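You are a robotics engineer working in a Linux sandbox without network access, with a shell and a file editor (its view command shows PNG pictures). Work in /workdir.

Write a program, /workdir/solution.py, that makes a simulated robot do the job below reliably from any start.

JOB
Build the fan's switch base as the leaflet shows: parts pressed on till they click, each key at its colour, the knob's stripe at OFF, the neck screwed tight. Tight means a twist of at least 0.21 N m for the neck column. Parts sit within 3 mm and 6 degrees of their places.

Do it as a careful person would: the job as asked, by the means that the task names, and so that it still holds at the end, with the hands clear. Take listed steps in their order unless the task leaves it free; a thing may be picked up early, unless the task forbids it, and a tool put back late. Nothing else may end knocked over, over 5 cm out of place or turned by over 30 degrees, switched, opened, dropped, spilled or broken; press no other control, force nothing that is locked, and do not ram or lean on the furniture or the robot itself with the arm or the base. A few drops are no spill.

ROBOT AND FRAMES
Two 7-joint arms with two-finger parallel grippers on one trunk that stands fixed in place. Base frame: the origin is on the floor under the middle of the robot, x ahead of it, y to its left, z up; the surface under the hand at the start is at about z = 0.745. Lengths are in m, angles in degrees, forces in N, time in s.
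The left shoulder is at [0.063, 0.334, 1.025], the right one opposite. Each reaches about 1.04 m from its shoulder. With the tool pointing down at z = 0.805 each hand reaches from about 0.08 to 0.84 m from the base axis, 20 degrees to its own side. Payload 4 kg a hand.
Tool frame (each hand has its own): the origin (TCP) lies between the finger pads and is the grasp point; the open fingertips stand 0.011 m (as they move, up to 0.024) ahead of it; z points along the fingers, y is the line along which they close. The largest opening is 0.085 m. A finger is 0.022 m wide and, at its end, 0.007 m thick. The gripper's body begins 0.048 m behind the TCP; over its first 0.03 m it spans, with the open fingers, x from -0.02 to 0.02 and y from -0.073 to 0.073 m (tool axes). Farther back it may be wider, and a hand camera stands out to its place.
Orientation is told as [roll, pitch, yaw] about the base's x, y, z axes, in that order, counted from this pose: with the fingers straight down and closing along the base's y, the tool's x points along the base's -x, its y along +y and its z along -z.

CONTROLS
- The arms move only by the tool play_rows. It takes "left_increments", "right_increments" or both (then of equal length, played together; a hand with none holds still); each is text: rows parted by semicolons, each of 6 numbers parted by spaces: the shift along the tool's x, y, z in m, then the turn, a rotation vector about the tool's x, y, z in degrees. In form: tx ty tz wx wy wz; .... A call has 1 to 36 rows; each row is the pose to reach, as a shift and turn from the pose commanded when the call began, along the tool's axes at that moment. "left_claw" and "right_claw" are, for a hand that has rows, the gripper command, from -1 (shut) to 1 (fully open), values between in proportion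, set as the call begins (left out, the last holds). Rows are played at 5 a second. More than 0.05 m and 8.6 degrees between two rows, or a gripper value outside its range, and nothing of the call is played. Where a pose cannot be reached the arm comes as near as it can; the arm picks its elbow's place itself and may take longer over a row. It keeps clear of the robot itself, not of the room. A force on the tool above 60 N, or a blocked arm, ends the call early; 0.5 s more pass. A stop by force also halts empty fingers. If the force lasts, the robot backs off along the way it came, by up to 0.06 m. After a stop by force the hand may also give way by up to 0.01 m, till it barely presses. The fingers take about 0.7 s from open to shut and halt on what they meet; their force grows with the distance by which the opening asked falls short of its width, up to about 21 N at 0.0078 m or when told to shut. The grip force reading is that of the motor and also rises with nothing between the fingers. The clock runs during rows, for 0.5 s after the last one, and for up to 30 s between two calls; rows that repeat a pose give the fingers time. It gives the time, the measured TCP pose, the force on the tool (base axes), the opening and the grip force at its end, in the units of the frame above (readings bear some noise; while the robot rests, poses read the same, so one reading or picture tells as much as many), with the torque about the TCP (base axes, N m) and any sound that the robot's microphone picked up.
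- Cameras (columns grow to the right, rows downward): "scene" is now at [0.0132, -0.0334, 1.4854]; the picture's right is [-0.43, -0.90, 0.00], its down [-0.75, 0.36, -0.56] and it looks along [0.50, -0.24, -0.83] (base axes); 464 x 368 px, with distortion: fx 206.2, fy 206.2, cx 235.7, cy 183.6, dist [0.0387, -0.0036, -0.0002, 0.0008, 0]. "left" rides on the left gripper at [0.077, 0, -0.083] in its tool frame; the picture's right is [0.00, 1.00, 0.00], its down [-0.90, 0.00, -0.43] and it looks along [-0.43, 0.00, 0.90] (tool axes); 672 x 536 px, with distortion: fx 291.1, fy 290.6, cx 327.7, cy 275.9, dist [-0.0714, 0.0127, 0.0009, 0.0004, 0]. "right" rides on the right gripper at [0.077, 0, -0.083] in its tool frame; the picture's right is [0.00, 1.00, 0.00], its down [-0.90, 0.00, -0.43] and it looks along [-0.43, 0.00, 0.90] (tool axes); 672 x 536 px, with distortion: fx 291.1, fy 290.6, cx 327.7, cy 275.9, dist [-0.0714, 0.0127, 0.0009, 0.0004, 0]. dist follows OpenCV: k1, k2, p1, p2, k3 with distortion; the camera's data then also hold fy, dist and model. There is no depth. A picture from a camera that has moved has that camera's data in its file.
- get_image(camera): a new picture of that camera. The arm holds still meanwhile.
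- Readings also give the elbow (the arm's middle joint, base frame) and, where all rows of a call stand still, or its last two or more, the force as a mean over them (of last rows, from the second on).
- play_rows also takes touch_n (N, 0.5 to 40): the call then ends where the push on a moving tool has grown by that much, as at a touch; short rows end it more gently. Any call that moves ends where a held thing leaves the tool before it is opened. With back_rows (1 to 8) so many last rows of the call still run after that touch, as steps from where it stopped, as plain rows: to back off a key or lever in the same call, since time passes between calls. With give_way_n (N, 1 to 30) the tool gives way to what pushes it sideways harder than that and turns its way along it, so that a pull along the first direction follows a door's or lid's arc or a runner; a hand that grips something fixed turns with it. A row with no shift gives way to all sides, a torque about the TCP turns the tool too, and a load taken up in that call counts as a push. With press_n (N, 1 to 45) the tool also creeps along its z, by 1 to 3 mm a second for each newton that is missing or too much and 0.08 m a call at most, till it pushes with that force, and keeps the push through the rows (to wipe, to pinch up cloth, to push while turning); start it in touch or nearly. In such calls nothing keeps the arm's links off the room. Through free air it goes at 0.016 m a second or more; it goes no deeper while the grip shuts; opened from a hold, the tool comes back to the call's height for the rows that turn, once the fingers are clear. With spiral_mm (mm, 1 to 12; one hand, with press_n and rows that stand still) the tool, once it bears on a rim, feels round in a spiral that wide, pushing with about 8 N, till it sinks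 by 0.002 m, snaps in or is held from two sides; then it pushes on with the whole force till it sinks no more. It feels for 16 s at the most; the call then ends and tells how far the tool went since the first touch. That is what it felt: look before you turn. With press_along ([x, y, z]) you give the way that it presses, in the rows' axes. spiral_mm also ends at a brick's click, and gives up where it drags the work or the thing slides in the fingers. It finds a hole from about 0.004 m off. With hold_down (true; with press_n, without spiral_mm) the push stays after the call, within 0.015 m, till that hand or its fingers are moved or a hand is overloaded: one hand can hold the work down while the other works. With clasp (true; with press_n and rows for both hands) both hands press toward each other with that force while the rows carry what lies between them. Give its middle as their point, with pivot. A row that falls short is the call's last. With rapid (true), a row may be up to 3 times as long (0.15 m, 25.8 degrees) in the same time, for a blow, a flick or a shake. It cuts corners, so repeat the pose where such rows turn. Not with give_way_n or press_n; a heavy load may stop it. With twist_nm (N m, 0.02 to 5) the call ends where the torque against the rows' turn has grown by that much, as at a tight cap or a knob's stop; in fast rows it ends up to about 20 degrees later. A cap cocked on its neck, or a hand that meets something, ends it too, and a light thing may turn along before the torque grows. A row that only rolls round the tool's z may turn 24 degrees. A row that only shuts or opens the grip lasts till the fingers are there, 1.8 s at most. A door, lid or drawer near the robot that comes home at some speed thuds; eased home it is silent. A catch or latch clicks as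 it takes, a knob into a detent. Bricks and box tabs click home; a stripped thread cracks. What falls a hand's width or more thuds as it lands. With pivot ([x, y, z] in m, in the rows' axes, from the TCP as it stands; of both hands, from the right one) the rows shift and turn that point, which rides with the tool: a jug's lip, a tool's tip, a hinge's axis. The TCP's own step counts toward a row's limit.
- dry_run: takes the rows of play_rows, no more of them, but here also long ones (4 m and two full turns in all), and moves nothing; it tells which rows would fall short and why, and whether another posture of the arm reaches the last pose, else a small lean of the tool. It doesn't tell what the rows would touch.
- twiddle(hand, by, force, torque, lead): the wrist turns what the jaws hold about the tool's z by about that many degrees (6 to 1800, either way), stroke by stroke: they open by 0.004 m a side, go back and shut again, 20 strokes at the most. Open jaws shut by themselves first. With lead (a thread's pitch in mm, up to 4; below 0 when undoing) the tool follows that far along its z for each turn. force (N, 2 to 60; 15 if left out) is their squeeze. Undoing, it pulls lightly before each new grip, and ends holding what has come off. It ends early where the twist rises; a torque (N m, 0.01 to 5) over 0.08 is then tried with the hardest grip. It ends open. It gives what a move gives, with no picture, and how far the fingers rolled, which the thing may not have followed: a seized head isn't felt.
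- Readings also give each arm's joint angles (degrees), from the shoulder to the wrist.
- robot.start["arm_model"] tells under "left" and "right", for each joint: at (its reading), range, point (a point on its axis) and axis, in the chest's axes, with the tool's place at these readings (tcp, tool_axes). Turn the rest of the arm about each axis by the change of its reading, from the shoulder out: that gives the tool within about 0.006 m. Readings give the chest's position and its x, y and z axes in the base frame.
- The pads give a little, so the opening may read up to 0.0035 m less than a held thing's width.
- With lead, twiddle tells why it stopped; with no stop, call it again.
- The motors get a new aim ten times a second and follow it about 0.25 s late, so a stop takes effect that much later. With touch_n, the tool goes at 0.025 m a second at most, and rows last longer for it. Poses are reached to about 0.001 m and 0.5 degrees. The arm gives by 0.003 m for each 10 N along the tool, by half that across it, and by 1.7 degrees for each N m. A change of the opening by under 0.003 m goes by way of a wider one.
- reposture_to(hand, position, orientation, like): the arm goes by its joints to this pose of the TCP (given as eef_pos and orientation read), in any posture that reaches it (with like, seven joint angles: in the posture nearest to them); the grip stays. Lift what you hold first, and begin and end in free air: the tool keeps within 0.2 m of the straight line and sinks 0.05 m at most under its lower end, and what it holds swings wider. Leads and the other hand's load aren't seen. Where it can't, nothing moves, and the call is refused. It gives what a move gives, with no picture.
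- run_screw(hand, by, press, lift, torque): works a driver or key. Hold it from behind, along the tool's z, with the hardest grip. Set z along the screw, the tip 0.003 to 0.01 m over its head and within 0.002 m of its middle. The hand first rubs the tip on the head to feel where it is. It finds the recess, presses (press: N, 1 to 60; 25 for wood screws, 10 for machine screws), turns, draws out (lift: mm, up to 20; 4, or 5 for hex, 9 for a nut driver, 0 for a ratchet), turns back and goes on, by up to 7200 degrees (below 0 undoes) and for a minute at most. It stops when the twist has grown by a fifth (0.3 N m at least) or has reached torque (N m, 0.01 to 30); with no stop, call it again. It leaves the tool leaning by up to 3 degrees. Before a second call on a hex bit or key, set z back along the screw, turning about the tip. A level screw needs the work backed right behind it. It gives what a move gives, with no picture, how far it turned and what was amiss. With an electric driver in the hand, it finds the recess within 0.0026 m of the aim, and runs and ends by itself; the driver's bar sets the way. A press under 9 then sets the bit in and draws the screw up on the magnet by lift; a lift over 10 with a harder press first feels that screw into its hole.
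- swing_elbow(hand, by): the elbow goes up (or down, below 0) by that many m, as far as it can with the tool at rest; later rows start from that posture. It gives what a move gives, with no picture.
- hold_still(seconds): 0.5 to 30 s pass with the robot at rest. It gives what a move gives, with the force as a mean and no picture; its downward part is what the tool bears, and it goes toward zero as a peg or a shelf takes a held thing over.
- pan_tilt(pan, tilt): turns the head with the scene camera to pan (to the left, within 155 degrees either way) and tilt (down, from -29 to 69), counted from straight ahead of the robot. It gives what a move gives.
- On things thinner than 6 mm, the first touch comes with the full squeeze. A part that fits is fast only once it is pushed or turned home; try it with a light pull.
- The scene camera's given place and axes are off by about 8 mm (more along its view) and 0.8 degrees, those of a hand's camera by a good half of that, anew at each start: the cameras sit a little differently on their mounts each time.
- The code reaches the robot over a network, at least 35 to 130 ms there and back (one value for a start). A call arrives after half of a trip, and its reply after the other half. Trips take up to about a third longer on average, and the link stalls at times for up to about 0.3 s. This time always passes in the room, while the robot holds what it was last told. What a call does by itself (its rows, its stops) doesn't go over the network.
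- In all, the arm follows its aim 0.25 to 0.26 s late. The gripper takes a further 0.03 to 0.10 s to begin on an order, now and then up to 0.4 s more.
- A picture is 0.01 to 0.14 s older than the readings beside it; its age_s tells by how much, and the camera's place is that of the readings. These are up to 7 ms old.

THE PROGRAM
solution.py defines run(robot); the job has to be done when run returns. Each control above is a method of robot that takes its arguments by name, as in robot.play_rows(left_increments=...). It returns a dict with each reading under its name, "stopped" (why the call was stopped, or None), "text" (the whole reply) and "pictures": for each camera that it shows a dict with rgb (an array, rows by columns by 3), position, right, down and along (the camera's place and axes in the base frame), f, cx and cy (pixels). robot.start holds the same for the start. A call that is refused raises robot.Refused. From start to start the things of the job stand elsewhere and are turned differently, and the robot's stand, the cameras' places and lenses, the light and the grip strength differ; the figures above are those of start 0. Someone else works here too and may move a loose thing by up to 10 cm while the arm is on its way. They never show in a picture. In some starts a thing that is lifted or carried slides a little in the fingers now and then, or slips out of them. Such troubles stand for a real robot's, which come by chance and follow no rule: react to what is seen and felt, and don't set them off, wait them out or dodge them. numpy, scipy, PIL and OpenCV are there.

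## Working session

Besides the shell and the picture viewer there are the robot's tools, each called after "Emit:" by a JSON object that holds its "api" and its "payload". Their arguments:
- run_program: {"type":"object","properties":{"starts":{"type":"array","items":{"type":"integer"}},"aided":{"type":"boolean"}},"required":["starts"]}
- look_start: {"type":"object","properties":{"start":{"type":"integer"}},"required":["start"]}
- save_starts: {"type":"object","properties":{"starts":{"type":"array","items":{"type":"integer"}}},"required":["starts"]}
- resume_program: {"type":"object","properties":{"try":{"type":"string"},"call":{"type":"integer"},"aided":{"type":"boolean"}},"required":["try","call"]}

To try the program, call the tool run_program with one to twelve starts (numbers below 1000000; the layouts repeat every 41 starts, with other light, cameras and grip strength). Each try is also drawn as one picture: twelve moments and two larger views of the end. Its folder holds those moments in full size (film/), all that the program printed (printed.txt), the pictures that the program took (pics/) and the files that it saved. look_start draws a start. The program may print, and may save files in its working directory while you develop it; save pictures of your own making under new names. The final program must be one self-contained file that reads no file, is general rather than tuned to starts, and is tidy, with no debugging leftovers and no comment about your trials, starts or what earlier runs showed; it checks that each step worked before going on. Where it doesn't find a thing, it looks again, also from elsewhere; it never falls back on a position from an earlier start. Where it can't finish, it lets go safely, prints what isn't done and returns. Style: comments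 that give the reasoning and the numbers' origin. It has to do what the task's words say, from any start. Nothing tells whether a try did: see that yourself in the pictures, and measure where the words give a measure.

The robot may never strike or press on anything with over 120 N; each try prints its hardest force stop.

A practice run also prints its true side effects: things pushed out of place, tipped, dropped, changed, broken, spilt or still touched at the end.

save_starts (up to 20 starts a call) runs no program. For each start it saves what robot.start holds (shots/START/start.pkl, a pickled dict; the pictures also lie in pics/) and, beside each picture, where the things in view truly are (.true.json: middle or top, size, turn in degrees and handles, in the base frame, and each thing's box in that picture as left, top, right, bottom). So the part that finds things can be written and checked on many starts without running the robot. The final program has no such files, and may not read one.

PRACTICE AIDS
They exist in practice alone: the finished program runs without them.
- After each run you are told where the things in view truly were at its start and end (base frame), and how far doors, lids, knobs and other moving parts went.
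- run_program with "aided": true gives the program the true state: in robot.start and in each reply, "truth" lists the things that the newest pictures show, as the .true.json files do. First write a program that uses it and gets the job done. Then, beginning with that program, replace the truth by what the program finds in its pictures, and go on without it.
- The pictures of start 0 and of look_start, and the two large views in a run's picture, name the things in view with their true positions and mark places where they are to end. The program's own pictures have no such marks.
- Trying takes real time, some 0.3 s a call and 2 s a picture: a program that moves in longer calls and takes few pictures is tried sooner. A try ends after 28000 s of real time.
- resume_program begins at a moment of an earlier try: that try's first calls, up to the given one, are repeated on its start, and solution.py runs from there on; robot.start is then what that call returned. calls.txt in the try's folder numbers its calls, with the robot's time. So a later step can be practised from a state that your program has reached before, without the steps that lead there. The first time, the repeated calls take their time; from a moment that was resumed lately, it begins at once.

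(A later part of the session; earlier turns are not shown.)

```bash
cd /workdir; ls; wc -l src/*
```

```text
dev
pics
runs
shots
solution.py
src
start0
    8 src/00_head.py
  244 src/10_geometry.py
   91 src/20_models.py
  162 src/30_view.py
  239 src/40_scene.py
   55 src/45_parts.py
  175 src/50_hand.py
  226 src/60_plan.py
 1200 total
```

```bash
cd /workdir; cat src/00_head.py src/10_geometry.py src/20_models.py
```

```text
import functools
import itertools

import cv2
import numpy as np
from scipy.spatial import cKDTree
from scipy.spatial.transform import Rotation

# ----------------------------------------------------------------------------------------------
# Geometry. Poses are 4 x 4 matrices, lengths are metres unless a name or comment says mm.
# ----------------------------------------------------------------------------------------------
MM = 0.001
EX, EY, EZ = np.eye(3)
TOOL_DOWN = np.diag([-1.0, 1.0, -1.0])      # tool axes at the orientation [0, 0, 0]


def unit(v):
    return v / (np.linalg.norm(v, axis=-1, keepdims=True) + 1e-12)


def turn(axis, degrees):
    return cv2.Rodrigues(unit(np.asarray(axis, float)) * np.radians(degrees))[0]


def rotvec(R):
    return Rotation.from_matrix(R).as_rotvec()


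def angle(a, b):
    return np.degrees(np.arccos(np.clip(unit(a) @ unit(b), -1, 1)))


def pose(p=(0, 0, 0), R=None):
    T = np.eye(4)
    T[:3, 3] = p
    if R is not None:
        T[:3, :3] = R
    return T


def inv(T):
    return pose(-T[:3, :3].T @ T[:3, 3], T[:3, :3].T)


def apply(T, points):
    return np.asarray(points) @ T[:3, :3].T + T[:3, 3]


def shifted(T, by):
    return pose(T[:3, 3] + by, T[:3, :3])


def turned(T, R, about):
    """The pose T turned by R round the point `about` (both in T's parent frame)."""
    return pose(about + R @ (T[:3, 3] - about), R @ T[:3, :3])


def heading(v):
    return np.degrees(np.arctan2(v[1], v[0]))


def align(a, b):
    """The smallest turn that takes direction a to direction b."""
    axis = np.cross(a, b)
    if np.linalg.norm(axis) < 1e-9:
        axis = np.cross(a, EX if abs(unit(a)[0]) < 0.9 else EY)
    return turn(axis, angle(a, b))


class Solid:
    """A convex body between two level outlines (mm) with equally many corners."""

    def __init__(self, low, high, z0, z1, tint=None, rims="both"):
        n = len(low)
        self.low = np.c_[low, np.full(n, z0)] * MM
        self.high = np.c_[high, np.full(n, z1)] * MM
        self.corners = np.vstack([self.low, self.high])
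        self.sides = unit(np.cross(np.roll(self.low, -1, 0) - self.low, self.high - self.low))
        self.normals = np.vstack([self.sides, -EZ, EZ])
        self.offsets = np.r_[(self.sides * self.low).sum(1), -z0 * MM, z1 * MM]
        self.middle = self.corners.mean(0)
        self.radius = np.linalg.norm(self.corners - self.middle, axis=1).max()
        self.tint, self.rims = tint, rims

    def edges(self):
        """(from, to, normal of one face, of the other, crisp). An edge that is not crisp, as on
        a round side, shows only where it is the outline."""
        n = len(self.low)
        for i in range(n):
            j, side, before = (i + 1) % n, self.sides[i], self.sides[i - 1]
            yield self.low[i], self.low[j], side, -EZ, self.rims in ("both", "low")
            yield self.high[i], self.high[j], side, EZ, self.rims in ("both", "high")
            yield self.low[i], self.high[i], side, before, self.rims == "both" and side @ before < 0.5

    def faces(self):
        n = len(self.low)
        for i in range(n):
            yield np.array([self.low[i], self.low[(i + 1) % n], self.high[(i + 1) % n], self.high[i]]), self.sides[i]
        yield self.low, -EZ
        yield self.high, EZ

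    def blocks(self, points, eye):
        """Which of the lines from these points to the eye pass through this body."""
        ray = eye - points
        t = np.clip(((self.middle - points) * ray).sum(1) / (ray * ray).sum(1), 0, 1)
        near = np.linalg.norm(points + t[:, None] * ray - self.middle, axis=1) < self.radius
        hit = np.zeros(len(points), bool)
        if near.any():
            room = self.offsets - 0.05 * MM - points[near] @ self.normals.T
            rate = ray[near] @ self.normals.T
            t = room / np.where(np.abs(rate) < 1e-12, 1e-12, rate)
            entry = np.where(rate <= -1e-12, t, 0).max(1)
            leave = np.where(rate > -1e-12, t, 1).min(1)
            hit[near] = entry < leave
        return hit

    def distance(self, points):
        """A lower bound of the points' distance from the body; below 0 inside."""
        return (points @ self.normals.T - self.offsets).max(1)


def rectangle(x0, x1, y0, y1, radius=0):
    if not radius:
        return np.array([(x1, y1), (x0, y1), (x0, y0), (x1, y0)], float)
    centres = rectangle(x0 + radius, x1 - radius, y0 + radius, y1 - radius)
    arcs = np.radians(90 * np.arange(4)[:, None] + np.linspace(0, 90, 4))
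    return (centres[:, None] + radius * np.stack([np.cos(arcs), np.sin(arcs)], -1)).reshape(-1, 2)


def circle(radius, x=0, y=0, n=24):
    a = 2 * np.pi * np.arange(n) / n
    return np.c_[x + radius * np.cos(a), y + radius * np.sin(a)]


def box(x0, x1, y0, y1, z0, z1, tint=None, radius=0, rims="both"):
    outline = rectangle(x0, x1, y0, y1, radius)
    return Solid(outline, outline, z0, z1, tint, rims)


def cone(r0, r1, z0, z1, tint=None, at=(0, 0), rims="both"):
    return Solid(circle(r0, *at), circle(r1, *at), z0, z1, tint, rims)


class Mark:
    """A printed patch or a hole's mouth (mm) on a level face that looks up (1) or down (-1)."""

    def __init__(self, outline, z, tint=None, facing=1):
        self.corners = np.c_[outline, np.full(len(outline), z)] * MM
        self.normal, self.tint = facing * EZ, tint

    def edges(self):
        for a, b in zip(self.corners, np.roll(self.corners, -1, 0)):
            yield a, b, self.normal, self.normal, True

    def faces(self):
        yield self.corners, self.normal

    def covers(self, points):
        side = np.cross(np.roll(self.corners, -1, 0) - self.corners, points[:, None] - self.corners)[..., 2]
        return (side > 0).all(1) & (np.abs(points[:, 2] - self.corners[0, 2]) < 0.1 * MM)


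def spread(piece, spacing):
    """Points spread evenly over a solid's or mark's faces, one to a square of this side (m), and
    their normals. The golden-ratio sequences keep them from bunching."""
    fans = [(c[0], c[i], c[i + 1], normal) for c, normal in piece.faces() for i in range(1, len(c) - 1)]
    a, b, c, normals = np.array(fans).transpose(1, 0, 2)
    areas = np.cumsum(np.linalg.norm(np.cross(b - a, c - a), axis=1)) / 2
    k = np.arange(max(1, round(areas[-1] / spacing ** 2))) + 0.5
    i = np.searchsorted(areas, k / len(k) * areas[-1])
    u, v = np.sqrt(k * 0.7549 % 1)[:, None], (k * 0.5698 % 1)[:, None]
    return a[i] + u * ((1 - v) * (b - a)[i] + v * (c - a)[i]), normals[i]


def directions(count):
    """Directions spread evenly over the sphere, each a golden angle on from the last."""
    k = np.arange(count) + 0.5
    z = 1 - 2 * k / count
    return np.c_[np.sqrt(1 - z * z) * np.cos(2.39996 * k), np.sqrt(1 - z * z) * np.sin(2.39996 * k), z]


SIGHTS = directions(300)


class Shape:
    """A thing's model: solids and marks, with sample points along all their edges."""

    def __init__(self, solids, marks=(), spacing=1.5):
        self.solids, self.marks = solids, list(marks)
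        self.corners = np.vstack([s.corners for s in solids])
        self.rough = np.vstack([s.corners[::2 if len(s.low) > 16 else 1] for s in solids])
        self.lo, self.hi = self.corners.min(0), self.corners.max(0)
        self.middle = (self.lo + self.hi) / 2
        self.radius = np.linalg.norm(self.corners - self.middle, axis=1).max()
        rows = []
        for piece in solids + self.marks:
            for a, b, one, other, crisp in piece.edges():
                n = max(1, round(np.linalg.norm(b - a) / (spacing * MM)))
                points = a + (np.arange(n)[:, None] + 0.5) / n * (b - a)
                rows.append(np.c_[points, np.tile(np.r_[unit(b - a), one, other, crisp], (n, 1))])
        rows = np.vstack(rows)
        # Where another solid carries one of an edge's two faces on, there is no edge to see.
        points, one, other = rows[:, :3], rows[:, 6:9], rows[:, 9:12]
        bend = (one * other).sum(1, keepdims=True)
        seam = np.zeros(len(rows), bool)
        for face, out in ((one, other), (other, one)):
            probe = points + 0.3 * MM * unit(out - bend * face)
            seam |= (self.distance(probe - 0.02 * MM * face) < 0) & (self.distance(probe + 0.1 * MM * face) > 0)
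        rows = rows[~seam | (bend[:, 0] > 0.9)]
        self.points, self.tangents, self.one, self.other, crisp = np.split(rows, [3, 6, 9, 12], 1)
        self.crisp = crisp[:, 0] > 0

    def cloud(self):
        """Points on the surface, dense enough that no fingertip fits between them."""
        spacing = max(3.5 * MM, self.radius / 30)
        return np.vstack([self.points[::2]] + [spread(solid, spacing)[0] for solid in self.solids])

    def paint(self):
        """Some 200 points of the surface, their tints, and each one's share of the look from each of
        the SIGHTS. Marks get more than their share, as they tell which way round the thing stands."""
        rows = []
        for piece in self.solids + self.marks:
            points, normals = spread(piece, self.radius / (6 if isinstance(piece, Solid) else 9))
            keep = self.distance(points + 0.1 * MM * normals) > 0
            for mark in self.marks:
                keep &= (mark is piece) | ~mark.covers(points)
            if piece.tint:
                rows.append(np.c_[points, normals, np.full(len(points), list(TINTS).index(piece.tint))][keep])
        points, normals, tints = np.split(np.vstack(rows), [3, 6], 1)
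        shares = np.array([np.maximum(normals @ s, 0) * ~self.blocks(points + 0.1 * MM * normals, s) for s in SIGHTS])
        return points, tints[:, 0].astype(int), shares / shares.sum(1, keepdims=True)

    def visible(self, eye):
        """Indices of the edge samples that show from the eye, and which of them are outline."""
        sight = eye - self.points
        a, b = (sight * self.one).sum(1) > 0, (sight * self.other).sum(1) > 0
        index = np.flatnonzero(np.where(self.crisp, a | b, a ^ b))
        index = index[~self.blocks(self.points[index], eye)]
        return index, (a ^ b)[index]

    def blocks(self, points, eye):
        hit = np.zeros(len(points), bool)
        for solid in self.solids:
            hit |= solid.blocks(points, eye)
        return hit

    def distance(self, points):
        return np.min([s.distance(points) for s in self.solids], 0)




# ----------------------------------------------------------------------------------------------
# The things of the job. Sizes (mm) are measured on the parts. Each part's frame has its origin in
# the middle of its underside and, once it is fitted, the foot's axes: x to the right, y to the back.
# ----------------------------------------------------------------------------------------------
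TABLE = 0.745
BOARD_THICKNESS = 0.009
OPEN = 0.085

# Colours are told apart relative to the bench's wood, which takes out the camera's gain and cast.
# Ranges of three logarithmic measures: lightness, red over green, green over blue (see View.hues).
TINTS = {"wood": ((-0.6, 9), (-0.07, 0.08), (-0.07, 0.18)),
         "white": ((-0.6, 9), (-0.22, 0.05), (-0.4, -0.07)),
         "dark": ((-9, -0.6), (-0.22, 0.09), (-0.38, 0.2)),
         "grey": ((-9, 9), (-0.25, 0.06), (-0.38, -0.05)),
         "brown": ((-9, -0.4), (0.05, 0.33), (-0.25, 0.25)),
         "teal": ((-9, 9), (-9, -0.23), (-0.36, 0.01)),
         "green": ((-9, 9), (-9, -0.25), (0.01, 9)),
         "blue": ((-9, 9), (-9, -0.1), (-9, -0.38)),
         "red": ((-9, 9), (0.33, 9), (-9, 0.15)),
         "orange": ((-0.6, 9), (0.17, 9), (0.06, 9)),
         "yellow": ((-9, 9), (-0.12, 0.22), (0.28, 9))}


def nest(x, y, half_x, half_y, return_length):
    """Two U-shaped ribs on the foot's floor that take a part's ends."""
    ribs = []
    for s in (-1, 1):
        ribs.append(box(*sorted((x + s * half_x, x + s * (half_x + 2.5))), y - half_y - 2.5, y + half_y + 2.5, 10, 16, "teal"))
        for t in (-1, 1):
            ribs.append(box(*sorted((x + s * half_x, x + s * (half_x - return_length))),
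                            *sorted((y + t * half_y, y + t * (half_y + 2.5))), 10, 16, "teal"))
    return ribs


def foot_shape():
    solids = [box(-82.2, 82.2, -72.2, 72.2, 0, 10, "teal")]
    for s in (-1, 1):       # a wall with a lip on top of it, on each of the four sides
        solids += [box(*sorted((s * 82.2, s * 85)), -69, 69, 0, 35.8, "teal"), box(*sorted((s * 85, s * 88.5)), -71, 71, 0, 29.5, "teal"),
                   box(-79, 79, *sorted((s * 72.2, s * 75)), 0, 35.8, "teal"), box(-81, 81, *sorted((s * 75, s * 78.5)), 0, 29.5, "teal")]
    solids += nest(0, -2, 18.8, 7.3, 6.5) + nest(0, -42, 59, 11, 29) + nest(52, 20, 24.6, 20.7, 10)
    solids += [cone(3.3, 3.3, 10, 29, "teal", (-46, y)) for y in (4, 48)]
    return Shape(solids + [cone(9, 9, 10, 36, "teal", (0, 40)), cone(4.2, 4.2, 36, 62, "grey", (0, 40))], spacing=3)


KEY_PLACES = (-43.5, -14.5, 14.5, 43.5)
COLOUR_MARK_Y = -66.5
FOOT = foot_shape()
BOARD = Shape([box(-360, 360, -140, 140, 0, 9, "wood")], spacing=8)
WEIGHT = Shape([box(-17.9, 17.9, -34.9, 34.9, 0, 21.7, "dark")], [Mark(circle(4.4, 0, y, 12), 21.7) for y in (-22, 22)])
CAPACITOR = Shape([box(-18, 18, -6.5, 6.5, 0, 18.7, "dark")] + [box(x - 2, x + 2, -0.5, 0.5, 18.7, 24) for x in (-13, 13)])
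BLOCK = Shape([box(-58, 58, -10, 10, 0, 18, "brown")] + [box(x - 7, x + 7, -7.5, 1.5, 18, 34, "grey") for x in KEY_PLACES]
              + [box(x - 4.8, x + 4.8, -5.3, -0.7, 34, 41, "grey") for x in KEY_PLACES])
TIMER = Shape([box(-24, 24, -20, 20, 0, 21, "white"), cone(4.4, 4.4, 21, 30, "grey", (4, 0)), cone(3, 3, 30, 40.5, "grey", (4, 0))],
              [Mark(rectangle(-22, -9.5, -17.6, 17.6), 21, "orange")])
PANEL = Shape([box(-88.4, 88.4, -78.3, 78.3, 0, 8.8, "white", radius=8), cone(19, 19, 8.8, 21, "white", (0, 40)),
               cone(3.8, 3.8, 8.8, 15, "dark", (-52, 20))],
              [Mark(rectangle(-52.7, 52.7, -51, -39), 8.8, "dark"), Mark(circle(5.8, 56, 20, 16), 8.8), Mark(circle(5.9, 0, 40, 16), 21)]
              + [Mark(rectangle(x - 11.6, x + 11.6, COLOUR_MARK_Y - 4.1, COLOUR_MARK_Y + 4.1), 8.8) for x in KEY_PLACES], spacing=3)
NECK = Shape([cone(16, 16, 0, 12, "teal", rims=None), cone(15, 13.1, 12, 68, "teal", rims=None),
              cone(13.1, 9, 68, 72, "teal", rims=None), cone(6.7, 6.7, 72, 84, "grey")])
KNOB = Shape([cone(16, 16, 0, 8, "dark", rims=None), cone(15.7, 15.2, 8, 16.5, "dark", rims=None)],
             [Mark(rectangle(-1.35, 1.35, 1.8, 14.3), 16.5, "white")])
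LENS = Shape([cone(8, 8, 0, 11, "orange", rims=None), cone(8, 6.5, 11, 13.6, "orange", rims=None),
              cone(6.5, 3, 13.6, 15, "orange", rims=None)])
KEYS = {colour: Shape([box(-11.3, 11.3, -13.8, 13.8, 0, 12.5, colour, radius=1.5, rims=None),
                       Solid(rectangle(-11.3, 11.3, -13.8, 13.8, 1.5), rectangle(-10.2, 10.2, -12.7, 12.7, 0.5), 12.5, 14, colour, None)])
        for colour in ("red", "white", "yellow", "blue")}
LEAFLET = Shape([Solid(rectangle(-210, 210, -3, 4), rectangle(-210, 210, 127, 134), 0, 265, "white"),   # the sheet leans on its stand
                 box(-210, 210, 4, 190, 0, 3, "white")], spacing=6)
FOOT_HULL = Shape([box(-88.5, 88.5, -78.5, 78.5, 0, 29.5, "teal", radius=8), box(-85, 85, -75, 75, 29.5, 35.8, "teal", radius=5)], spacing=4)


def fingertip(opening):
    """How far the fingertips stand ahead of the TCP: each finger swings on a link 57 mm long."""
    return np.sqrt(0.05715 ** 2 - (opening / 2 - 0.0049) ** 2) - 0.032


@functools.lru_cache(maxsize=None)
def gripper(opening_mm):
    """The hand in tool axes as (fingers, links, body): lists of solids. Only the side with y > 0 is
    modelled in full; points are mirrored onto it."""
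    t, h = fingertip(opening_mm * MM) / MM, opening_mm / 2
    knuckle = max(h + 32, 64 + h / 5)
    fingers = [box(-11, 11, h, h + 7.5, t - 7, t),
               Solid(rectangle(-13, 13, h, h + 30), rectangle(-11, 11, h, h + 13), t - 47, t - 7)]
    links = [Solid(rectangle(-20, 20, 0, h + 14), rectangle(-20, 20, max(h - 4, 0), h + 14), t - 60, t - 38.5),
             Solid(rectangle(-14, 14, 0, knuckle), rectangle(-14, 14, h, h + 32), t - 80, t - 47), box(-20, 20, 0, knuckle, -100, t - 80)]
    body = [box(-20, 20, 0, 42, -78, -48), box(-45, 45, 0, 45, -330, -78), box(-57, 101, 0, 24, -120, -81), box(-45, 87, 0, 46, -165, -120)]
    return fingers, links, body
```

```bash
cd /workdir; cat src/30_view.py src/40_scene.py
```

```text
# ----------------------------------------------------------------------------------------------
# Pictures, and fitting models to their edges
# ----------------------------------------------------------------------------------------------
BORDER = 24         # px added round a picture, since taking out the lens's barrel widens it
MOUNT_DOUBT = (5, 5, 8, 0.6, 0.6, 0.6)      # mm and degrees by which a hand camera may sit off its told place


class View:
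    """One picture, redrawn as a pinhole camera would have taken it."""

    def __init__(self, picture, hand):
        self.hand = hand
        self.f, self.centre = picture["f"], np.array([picture["cx"], picture["cy"]]) + BORDER
        height, width = picture["rgb"].shape[:2]
        lens = np.array([[picture["f"], 0, picture["cx"]], [0, picture.get("fy", self.f), picture["cy"]], [0, 0, 1]])
        plain = np.array([[self.f, 0, self.centre[0]], [0, self.f, self.centre[1]], [0, 0, 1]])
        u, v = cv2.initUndistortRectifyMap(lens, np.array(picture.get("dist", [0] * 5), float), None, plain,
                                           (width + 2 * BORDER, height + 2 * BORDER), cv2.CV_32FC1)
        self.rgb = cv2.remap(np.ascontiguousarray(picture["rgb"]), u, v, cv2.INTER_CUBIC, borderMode=cv2.BORDER_REPLICATE)
        self.framed = (u > 2) & (v > 2) & (u < width - 3) & (v < height - 3)
        self.framed[[0, -1]] = self.framed[:, [0, -1]] = False
        self.free = self.framed.copy()          # where neither the hand nor its load is in the way
        self.tints = {}
        axes = np.c_[picture["right"], picture["down"], picture["along"]]
        self.told = pose(picture["position"], Rotation.from_matrix(axes).as_matrix())

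    def tone(self):
        """Colours on a root scale, on which steps in dark and in light places weigh alike."""
        return cv2.GaussianBlur(np.sqrt(self.rgb.astype(np.float32) + 4) * 16, (0, 0), 0.7)

    @property
    def hues(self):
        """Lightness and two colour ratios, relative to the wood. Upright faces are darker and, lit
        from the bench, yellower than level ones; the last term takes that out of the lightness."""
        logs = np.log(cv2.GaussianBlur(self.rgb.astype(np.float32), (0, 0), 0.6) + 10) - np.log(self.hand.wood + 10, dtype=np.float32)
        red, green, blue = cv2.split(logs)
        return (red + green + blue) / 3 + 1.7 * (green - blue), red - green, green - blue

    def tint(self, name):
        """How well each pixel has this tint, 0 to 255."""
        if not self.tints:
            hues = self.hues
            for key, ranges in TINTS.items():
                depth = [np.minimum(h - lo, hi - h) / soft for h, (lo, hi), soft in zip(hues, ranges, (0.3, 0.08, 0.08))]
                self.tints[key] = (255 * np.clip(0.5 + functools.reduce(np.minimum, depth), 0, 1)).astype(np.uint8)
        return self.tints[name]

    @property
    def pose(self):
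        return self.told @ self.hand.mount_error

    def outline(self, corners, pad, into, value=1):
        """Paint the hull of these points, `pad` px wider, into a mask. What lies behind the camera
        is cut off along the lines between the points."""
        q = apply(inv(self.pose), corners)
        front, behind = q[q[:, 2] > 0.01], q[q[:, 2] <= 0.01]
        if len(front):
            cuts = front[:, None] + (behind - front[:, None]) * ((0.01 - front[:, None, 2:]) / (behind[:, 2:] - front[:, None, 2:]))
            q = np.vstack([front, cuts.reshape(-1, 3)])
            hull = cv2.convexHull(np.round(self.centre + self.f * q[:, :2] / q[:, 2:]).astype(np.int32))
            cv2.fillPoly(into, [hull], value)
            cv2.polylines(into, [hull], True, value, 2 * pad + 1)

    def leave_out(self, point_sets, pad):
        mask = np.zeros(self.free.shape, np.uint8)
        for corners in point_sets:
            self.outline(corners, pad, mask)
        self.free &= mask == 0

    def project(self, points):
        q = apply(inv(self.pose), points)
        return self.centre + self.f * q[..., :2] / np.maximum(q[..., 2:], 0.005)

    def rays(self, pixels):
        q = (np.asarray(pixels, float) - self.centre) / self.f
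        return np.concatenate([q, np.ones_like(q[..., :1])], -1) @ self.pose[:3, :3].T

    def on_level(self, pixels, z):
        ray, eye = self.rays(pixels), self.pose[:3, 3]
        return eye + ray * ((z - eye[2]) / np.minimum(ray[..., 2:], -1e-3))

    def shows(self, pixels):
        return look_up(self.free, pixels)


def look_up(image, pixels):
    """The nearest pixels' values; beyond the image those of its border."""
    u = np.clip(pixels[..., 0] + 0.5, 0, image.shape[1] - 1).astype(int)
    return image[np.clip(pixels[..., 1] + 0.5, 0, image.shape[0] - 1).astype(int), u]


def sample(image, pixels):
    pixels = pixels.astype(np.float32)
    return cv2.remap(image, pixels[..., 0], pixels[..., 1], cv2.INTER_LINEAR, borderMode=cv2.BORDER_REPLICATE)


def match_edges(view, shape, T, reach, others=(), tint=None):
    """For each edge sample of the model that shows, look `reach` px across the edge for the best
    colour step. Gives the samples' indices and places, the rate at which a sample moves across
    its edge (px for each m), the step's distance (px) and its strength (0 to 1). With a `tint`
    only the model's outline is matched, to where that tint ends: coarser, but it cannot be led
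    astray by a neighbouring edge."""
    camera = view.pose
    index, outline = shape.visible(apply(inv(T), camera[:3, 3]))
    index = index[outline] if tint else index
    points = apply(T, shape.points[index])
    keep = view.shows(view.project(points))
    for other, at in others:
        keep &= ~other.blocks(apply(inv(at), points), apply(inv(at), camera[:3, 3]))
    index, points = index[keep], points[keep]
    if not len(index):
        return index, points, points, np.zeros(0), np.zeros(0)
    q, pixel = apply(inv(camera), points), view.project(points)
    along = unit(view.project(points + 0.1 * MM * shape.tangents[index] @ T[:3, :3].T) - pixel)
    across = np.c_[-along[:, 1], along[:, 0]]
    steps = np.arange(-np.ceil(reach) - 1.5, np.ceil(reach) + 1.6, 0.5)
    line = pixel[:, None] + steps[:, None] * across[:, None]
    image = view.tint(tint) if tint else view.tone
    colours = np.mean([np.atleast_3d(sample(image, line + k * along[:, None])) for k in (-1.2, 0, 1.2)], 0) * (0.15 if tint else 1)
    slope = np.linalg.norm(colours[:, 2:] - colours[:, :-2], axis=2)
    left, mid, right, steps = slope[:, :-2], slope[:, 1:-1], slope[:, 2:], steps[2:-2]
    strength = mid ** 2 / (mid ** 2 + 6.0 ** 2)             # grain alone makes steps of about 2
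    merit = np.sqrt(mid) * strength * np.exp(-(steps / reach) ** 2) * (mid >= left) * (mid > right)
    at = np.arange(len(index)), merit.argmax(1)
    offset = steps[at[1]] + 0.25 * np.clip((left - right)[at] / np.minimum((left - 2 * mid + right)[at], -1e-6), -1, 1)
    rate = np.c_[across, -(across * q[:, :2]).sum(1) / q[:, 2]] * (view.f / q[:, 2:])
    return index, points, rate @ camera[:3, :3].T, offset, strength[at] * (merit[at] > 0)


def nudged(T, step, about):
    return shifted(turned(T, cv2.Rodrigues(step[3:6])[0], about), step[:3])




def fit(shape, T, views, reaches, doubt, others=(), axes=np.eye(3), tint=None, calibrate=None):
    """Move a model till its edges lie on the pictures' edges, looking less far (`reaches`, px) in
    each round. `doubt` is how far (3 x mm, 3 x degrees, along `axes`) the first guess may be off.
    Given a hand to `calibrate`, the seat of its camera is fitted as well. Gives the pose and the
    share of the edge samples that found an edge."""
    first, frame = T, np.kron(np.eye(2), axes)
    scale = np.r_[[MM] * 3, [np.radians(1)] * 3]
    prior = 1 / (np.r_[np.maximum(doubt, 1e-3), MOUNT_DOUBT if calibrate else [1e-3] * 6] * np.tile(scale, 2)) ** 2
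    for reach in reaches:
        middle, mount = apply(T, shape.middle), calibrate.mount_error if calibrate else np.eye(4)
        gone = np.r_[frame.T @ np.r_[middle - apply(first, shape.middle), rotvec(T[:3, :3] @ first[:3, :3].T)],
                     mount[:3, 3], rotvec(mount[:3, :3])]
        A, b, found = np.diag(prior), -prior * gone, [np.zeros(0)]
        for view in views:
            _, points, rate, offset, strength = match_edges(view, shape, T, reach, others, tint)
            own_rate, own_points = rate @ view.pose[:3, :3], apply(inv(view.pose), points)
            J = np.c_[np.c_[rate, np.cross(points - middle, rate)] @ frame, -own_rate, -np.cross(own_points, own_rate)]
            weight = strength / (1 + (offset / (0.25 * reach + 0.1)) ** 2)
            A, b = A + J.T @ (J * weight[:, None]), b + J.T @ (weight * offset)
            found.append(strength / (1 + offset ** 4))
        step = 1.2 * np.linalg.solve(A, b)          # reweighting makes a plain step fall short
        T = nudged(T, frame @ step[:6], middle)
        if calibrate:
            calibrate.mount_error = mount @ nudged(np.eye(4), step[6:], np.zeros(3))
    found = np.concatenate(found)
    return T, found.sum() / max(len(found), 20)


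# ----------------------------------------------------------------------------------------------
# Finding things: try many poses against the colours in the pictures, then fit the best to the edges
# ----------------------------------------------------------------------------------------------
AREA = np.array([[0.25, -0.9], [1.1, 0.3]])         # the part of the bench that the right arm can work on
UNSURE = 0.35                                       # the score of a pose that no picture shows
FOUND = 0.55
CLOTH = ("yellow", "green")                         # the clothes that lie on the bench
UPRIGHT, OVERTURNED = np.eye(3), turn(EX, 180)
ON_SIDES = [turn(EX, 90), turn(EX, -90), turn(EY, 90), turn(EY, -90)]


class Thing:
    """Something on the bench. `rests` are the ways in which it can lie, `period` the turn about its
    own z after which it looks the same (0 if it is round)."""

    def __init__(self, name, shape, rests=(UPRIGHT,), period=360):
        self.name, self.shape, self.rests, self.period = name, shape, rests, period
        self.T = None           # its pose, while it is known
        self.tint = shape.solids[0].tint

    @property
    def middle(self):
        return apply(self.T, self.shape.middle)


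def grid(low, high, cell):
    return np.stack(np.meshgrid(*(np.arange(a, b, cell) for a, b in zip(low, high)), indexing="ij"), -1)


def at_height(xy, z):
    return np.concatenate([xy, np.broadcast_to(z, xy.shape[:-1])[..., None]], -1)


def place_all(poses, points):
    return points @ poses[:, :3, :3].transpose(0, 2, 1) + poses[:, None, :3, 3]


class Evidence:
    """What one picture says about one thing, given where the other things stand. Their pixels do
    not count against it, as they may hide it, nor for it if they are of its colour."""

    def __init__(self, view, thing, others):
        self.view, self.thing = view, thing
        cover = np.zeros(view.free.shape, np.uint8)
        for other in others:
            view.outline(apply(other.T, other.shape.corners), 2, cover)
        for other in others:
            alike = thing.tint == other.tint or other.shape is LEAFLET
            for piece in [other.shape] if alike else other.shape.solids + other.shape.marks:
                if alike or piece.tint in (thing.tint, "grey", None):
                    view.outline(apply(other.T, piece.corners), 2, cover, 2)
        self.usable, self.bare = view.free & (cover < 2), view.free & (cover == 0)
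        # Round the thing there should be wood, cloth or another thing, and least of all its own colour.
        odd = (255 - functools.reduce(np.maximum, map(view.tint, ("wood",) + CLOTH))) // 2 * self.bare
        self.amiss = np.where(view.free, np.maximum(view.tint(thing.tint) * self.usable, odd), 50)

    def read(self, pixels, tint):
        """How well these pixels have the tint, and how far that is to be trusted (both 0 to 1)."""
        match = look_up(self.view.tint(tint), pixels) / 255 * look_up(self.usable, pixels)
        return match, np.maximum(look_up(self.bare, pixels), match)

    def weigh(self, poses):
        """For each pose: what speaks for it, and the share of it that the picture shows. The thing's
        colours inside its outline speak for it, anything amiss just outside against it."""
        view, shape = self.view, self.thing.shape
        points, tints, shares = shape.paint
        sight = view.pose[:3, 3] - place_all(poses, shape.middle[None])[:, 0]
        facing = shares[(np.einsum("nij,ni->nj", poses[:, :3, :3], sight) @ SIGHTS.T).argmax(1)]
        pixels = view.project(place_all(poses, points))
        gain, shown = 0, 0
        for k in set(tints):
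            match, trust = self.read(pixels[:, tints == k], list(TINTS)[k])
            gain += (facing[:, tints == k] * trust * (match - UNSURE)).sum(1)
            shown += (facing[:, tints == k] * trust).sum(1)
        corners = view.project(place_all(poses, shape.rough))
        ways = circle(1, n=16)
        hull = np.take_along_axis(corners, (corners @ ways.T).argmax(1)[..., None], 1)
        hull += ways * np.maximum(2.5, 0.15 * shape.radius * view.f / np.linalg.norm(sight, axis=1))[:, None, None]
        sides = np.roll(hull, -1, 1) - hull
        beyond = np.mean([look_up(self.amiss, hull + s * sides) for s in (0.17, 0.5, 0.83)], 0) / 255
        lengths = np.linalg.norm(sides, axis=2)
        framed = (facing * look_up(view.free, pixels)).sum(1)
        return gain - shown * (beyond * lengths).sum(1) / lengths.sum(1), 0.6 * shown + 0.4 * framed


def score(evidence, poses):
    """How well each pose agrees with all the pictures: about 0.9 for the true one."""
    middle = apply(poses[0], evidence[0].thing.shape.middle)
    weights = np.array([1 / np.linalg.norm(e.view.pose[:3, 3] - middle) for e in evidence])
    gain, shown = np.tensordot(weights / weights.max(), np.array([e.weigh(poses) for e in evidence]), 1)
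    return UNSURE + gain / (shown + 0.1)


class Scene:
    """What is known of the bench."""

    def __init__(self, things):
        self.things = things
        self.board = None
        self.cloth = np.zeros((0, 3))                           # points on the clothes
        self.bench, self.beyond = np.zeros((0, 2)), np.zeros((0, 2))     # points on bare wood, and off the bench

    def others(self, *left_out):
        return [thing for thing in self.things if thing.T is not None and thing not in left_out]

    def off_board(self, xy):
        """How far these points lie beyond the board's edge (below 0 on it), and the way out there."""
        if self.board is None:
            return np.ones(xy.shape[:-1]), np.broadcast_to(EX, xy.shape[:-1] + (3,))
        sides = BOARD.solids[0]
        beyond = apply(inv(self.board), at_height(xy, TABLE)) @ sides.normals[:4].T - sides.offsets[:4]
        return beyond.max(-1), sides.normals[beyond.argmax(-1)] @ self.board[:3, :3].T

    def floor(self, xy, pad=0.0):
        return TABLE + BOARD_THICKNESS * (self.off_board(xy)[0] < pad)

    def settle(self, shape, turns, xy):
        """The poses in which a thing, turned so, comes to rest with its middle over these points.
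        With its middle just past the board's edge it leans from there down to the bench."""
        corners = (shape.corners - shape.middle) @ turns.transpose(0, 2, 1)
        height = -corners[..., 2].min(1)
        beyond, out = self.off_board(xy)
        along = np.einsum("nki,ni->nk", corners, out)
        along = np.where(corners[..., 2] < 3.2 * MM - height[:, None], along, 0)
        ahead, behind = along.max(1), -along.min(1)
        tilt = np.zeros(len(xy))
        for _ in range(4):
            run = beyond + ahead * np.cos(tilt) - height * np.sin(tilt)
            tilt = np.arctan2(BOARD_THICKNESS, np.maximum(run, 0.011)) * (beyond > 0) * (beyond < behind)
        turns = Rotation.from_rotvec(np.cross(EZ, out) * tilt[:, None]).as_matrix() @ turns
        poses = np.tile(np.eye(4), (len(xy), 1, 1))
        poses[:, :3, :3], poses[:, :2, 3] = turns, xy - (turns @ shape.middle)[:, :2]
        poses[:, 2, 3] = self.floor(xy) - (turns[:, 2] @ shape.corners.T).min(1)
        return poses

    def seeds(self, thing, evidence, low, high):
        """The places where a patch of the thing's colour and size stands out."""
        size = np.sort(thing.shape.hi - thing.shape.lo)
        cell = np.clip(size[1] / 6, 0.003, 0.012)
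        places = at_height(grid(low, high, cell), TABLE + BOARD_THICKNESS + size[0] / 2)
        match, trust = np.sum([e.read(e.view.project(places), thing.tint) for e in evidence], 0)
        plan, spot = (match / (trust + 0.3)).astype(np.float32), 0.3 * np.sqrt(size[1] * size[2]) / cell
        plan = cv2.GaussianBlur(plan, (0, 0), spot) - cv2.GaussianBlur(plan, (0, 0), 3 * spot)
        peaks = (plan == cv2.dilate(plan, np.ones((int(4 * spot) | 1,) * 2))) & (plan > max(0.04, 0.3 * plan.max()))
        return places[peaks][np.argsort(-plan[peaks])[:6]]

    def guesses(self, thing, evidence, seed):
        """The best poses round a seed, one for each way of lying and each sector of its heading."""
        shape, rng, kept = thing.shape, np.random.default_rng(0), []
        span = 3 if shape.radius > 0.04 else 2         # on a long thing the seed may lie far from the middle
        spots = seed[:2] + grid((-span, -span), (span + 1, span + 1), 1).reshape(-1, 2) * 0.16 * shape.radius
        for rest in thing.rests:
            period = thing.period if abs(rest[2, 2]) > 0.5 else 360
            for sector in range(0, max(period, 1), 90):
                yaws = np.arange(sector, sector + 90, 15) if period else np.zeros(1)
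                kept.append([rest, np.c_[np.tile(spots, (len(yaws), 1)), np.repeat(yaws, len(spots))]])
        for round_ in range(4):         # keep the better half, and look closer round each one's best
            rests = np.concatenate([np.tile(rest, (len(tries), 1, 1)) for rest, tries in kept])
            tries = np.concatenate([tries for _, tries in kept])
            poses = self.settle(shape, Rotation.from_rotvec(np.radians(tries[:, 2:]) * EZ).as_matrix() @ rests, tries[:, :2])
            scores = score(evidence, poses)
            best = sorted((i[scores[i].argmax()] for i in np.split(np.arange(len(tries)), len(kept))), key=lambda i: -scores[i])
            best = [i for i in best[:max(6, len(best) // 2)] if scores[i] > scores[best[0]] - 0.25]
            if scores[best[0]] < UNSURE:
                break
            scatter = np.array([0.1 * shape.radius, 0.1 * shape.radius, 7]) / 1.7 ** round_
            kept = [[rests[i], tries[i] + np.r_[np.zeros((1, 3)), rng.normal(size=(39, 3))] * scatter] for i in best]
        return [(scores[i], poses[i]) for i in best]

    def evidence(self, thing, views):
        return [Evidence(view, thing, self.others(thing)) for view in views]

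    def search(self, thing, views, near=None, within=0.0):
        """The thing's best pose in these pictures and its score, or (None, 0)."""
        evidence, found = self.evidence(thing, views), []
        low, high = AREA if near is None else (near[:2] - within - thing.shape.radius, near[:2] + within + thing.shape.radius)
        for seed in self.seeds(thing, evidence, low, high):
            showing = nearest(evidence, seed, thing.shape.radius)
            found += [(s, T, showing) for s, T in self.guesses(thing, showing, seed)] if showing else []
        found.sort(key=lambda f: -f[0])
        best = (0, None, 0)
        for s, T, showing in found[:6]:
            if s > max(found[0][0] - 0.15, UNSURE):
                T, edges = self.refine(thing, T, [e.view for e in showing], (3, 2, 1.5, 1.5))
                colour = score(showing, T[None])[0]
                best = max(best, (colour + 0.6 * edges, T, colour), key=lambda b: b[0])
        return best[1:]

    def find_leaflet(self, foot, views):
        """Its lower edge is a line as long as the sheet with wood before it and paper behind."""
        best = (0.25, None)
        for yaw in range(-30, 31, 2):
            frame = pose(np.r_[foot.T[:2, 3], TABLE], foot.T[:3, :3] @ turn(EZ, yaw))
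            places = apply(frame, at_height(grid((-0.5, 0.06), (0.5, 0.36), 0.004), 0.0))
            seen = [(view, view.project(places)) for view in views]
            count = sum(view.shows(pixels) for view, pixels in seen) + 0.1
            wood, paper = (sum(look_up(view.tint(tint), pixels) / 255 * view.shows(pixels) for view, pixels in seen) / count
                           for tint in ("wood", "white"))
            edge = (wood[:, :-3] * paper[:, 3:]).astype(np.float32)
            line = 3 * cv2.blur(edge, (1, 105), borderType=cv2.BORDER_CONSTANT) - 2 * cv2.blur(edge, (1, 125), borderType=cv2.BORDER_CONSTANT)
            i, j = np.unravel_index(line.argmax(), line.shape)
            best = max(best, (line[i, j], pose(places[i, j + 2], frame[:3, :3])), key=lambda b: b[0])
        if best[1] is not None:
            return fit(LEAFLET, best[1], views, (8, 5, 3, 2), (10, 5, 0, 0, 0, 2), axes=best[1][:3, :3])[0]

    def map_bench(self, views):
        """Tell bare wood from cloth and from the void beyond the bench's edges."""
        places = at_height(grid(AREA[0] - 0.05, AREA[1] + 0.15, 0.01), TABLE + BOARD_THICKNESS / 2)
        wood, cloth, count = np.zeros((3,) + places.shape[:2])
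        for view in views:
            cover = np.zeros(view.free.shape, np.uint8)
            for thing in self.others():
                view.outline(apply(thing.T, thing.shape.corners), 4, cover)
            pixels = view.project(places)
            seen = look_up(view.free & (cover == 0), pixels)
            wood += seen * look_up(view.tint("wood"), pixels) / 255
            cloth += seen * np.max([look_up(view.tint(tint), pixels) for tint in CLOTH], 0) / 255
            count += seen
        disc = cv2.getStructuringElement(cv2.MORPH_ELLIPSE, (3, 3))
        odd = cv2.morphologyEx((wood < 0.6 * count).astype(np.uint8), cv2.MORPH_OPEN, disc) > 0
        self.bench, self.beyond = places[::2, ::2, :2][(~odd & (count > 0))[::2, ::2]], places[odd][:, :2]
        # A heap of cloth is up to 0.11 m high, and no steeper than about 50 degrees from its rim.
        heap = cv2.morphologyEx((cloth > 0.5 * count).astype(np.uint8), cv2.MORPH_OPEN, disc)
        inward = 0.01 * cv2.distanceTransform(heap, cv2.DIST_L2, 3)
        self.cloth = at_height(places[..., :2], TABLE + np.minimum(0.005 + 1.2 * inward, 0.11))[heap > 0]

    def refine(self, thing, T, views, reaches, doubt=(3, 3, 1, 2, 2, 10)):
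        hiding = [(other.shape, other.T) for other in self.others(thing)
                  if np.linalg.norm(other.middle - T[:3, 3]) < other.shape.radius + thing.shape.radius + 0.05]
        return fit(thing.shape, T, views, reaches, doubt, hiding)


def nearest(evidence, place, radius, count=4):
    """The pictures that show this place best."""
    around = at_height(place[:2] + circle(0.7 * radius, n=8), place[2])
    worth = [e.view.shows(e.view.project(around)).mean() / np.linalg.norm(e.view.pose[:3, 3] - place) for e in evidence]
    return [evidence[i] for i in np.argsort(worth)[::-1][:count] if worth[i] > 0.3 * max(worth)]
```

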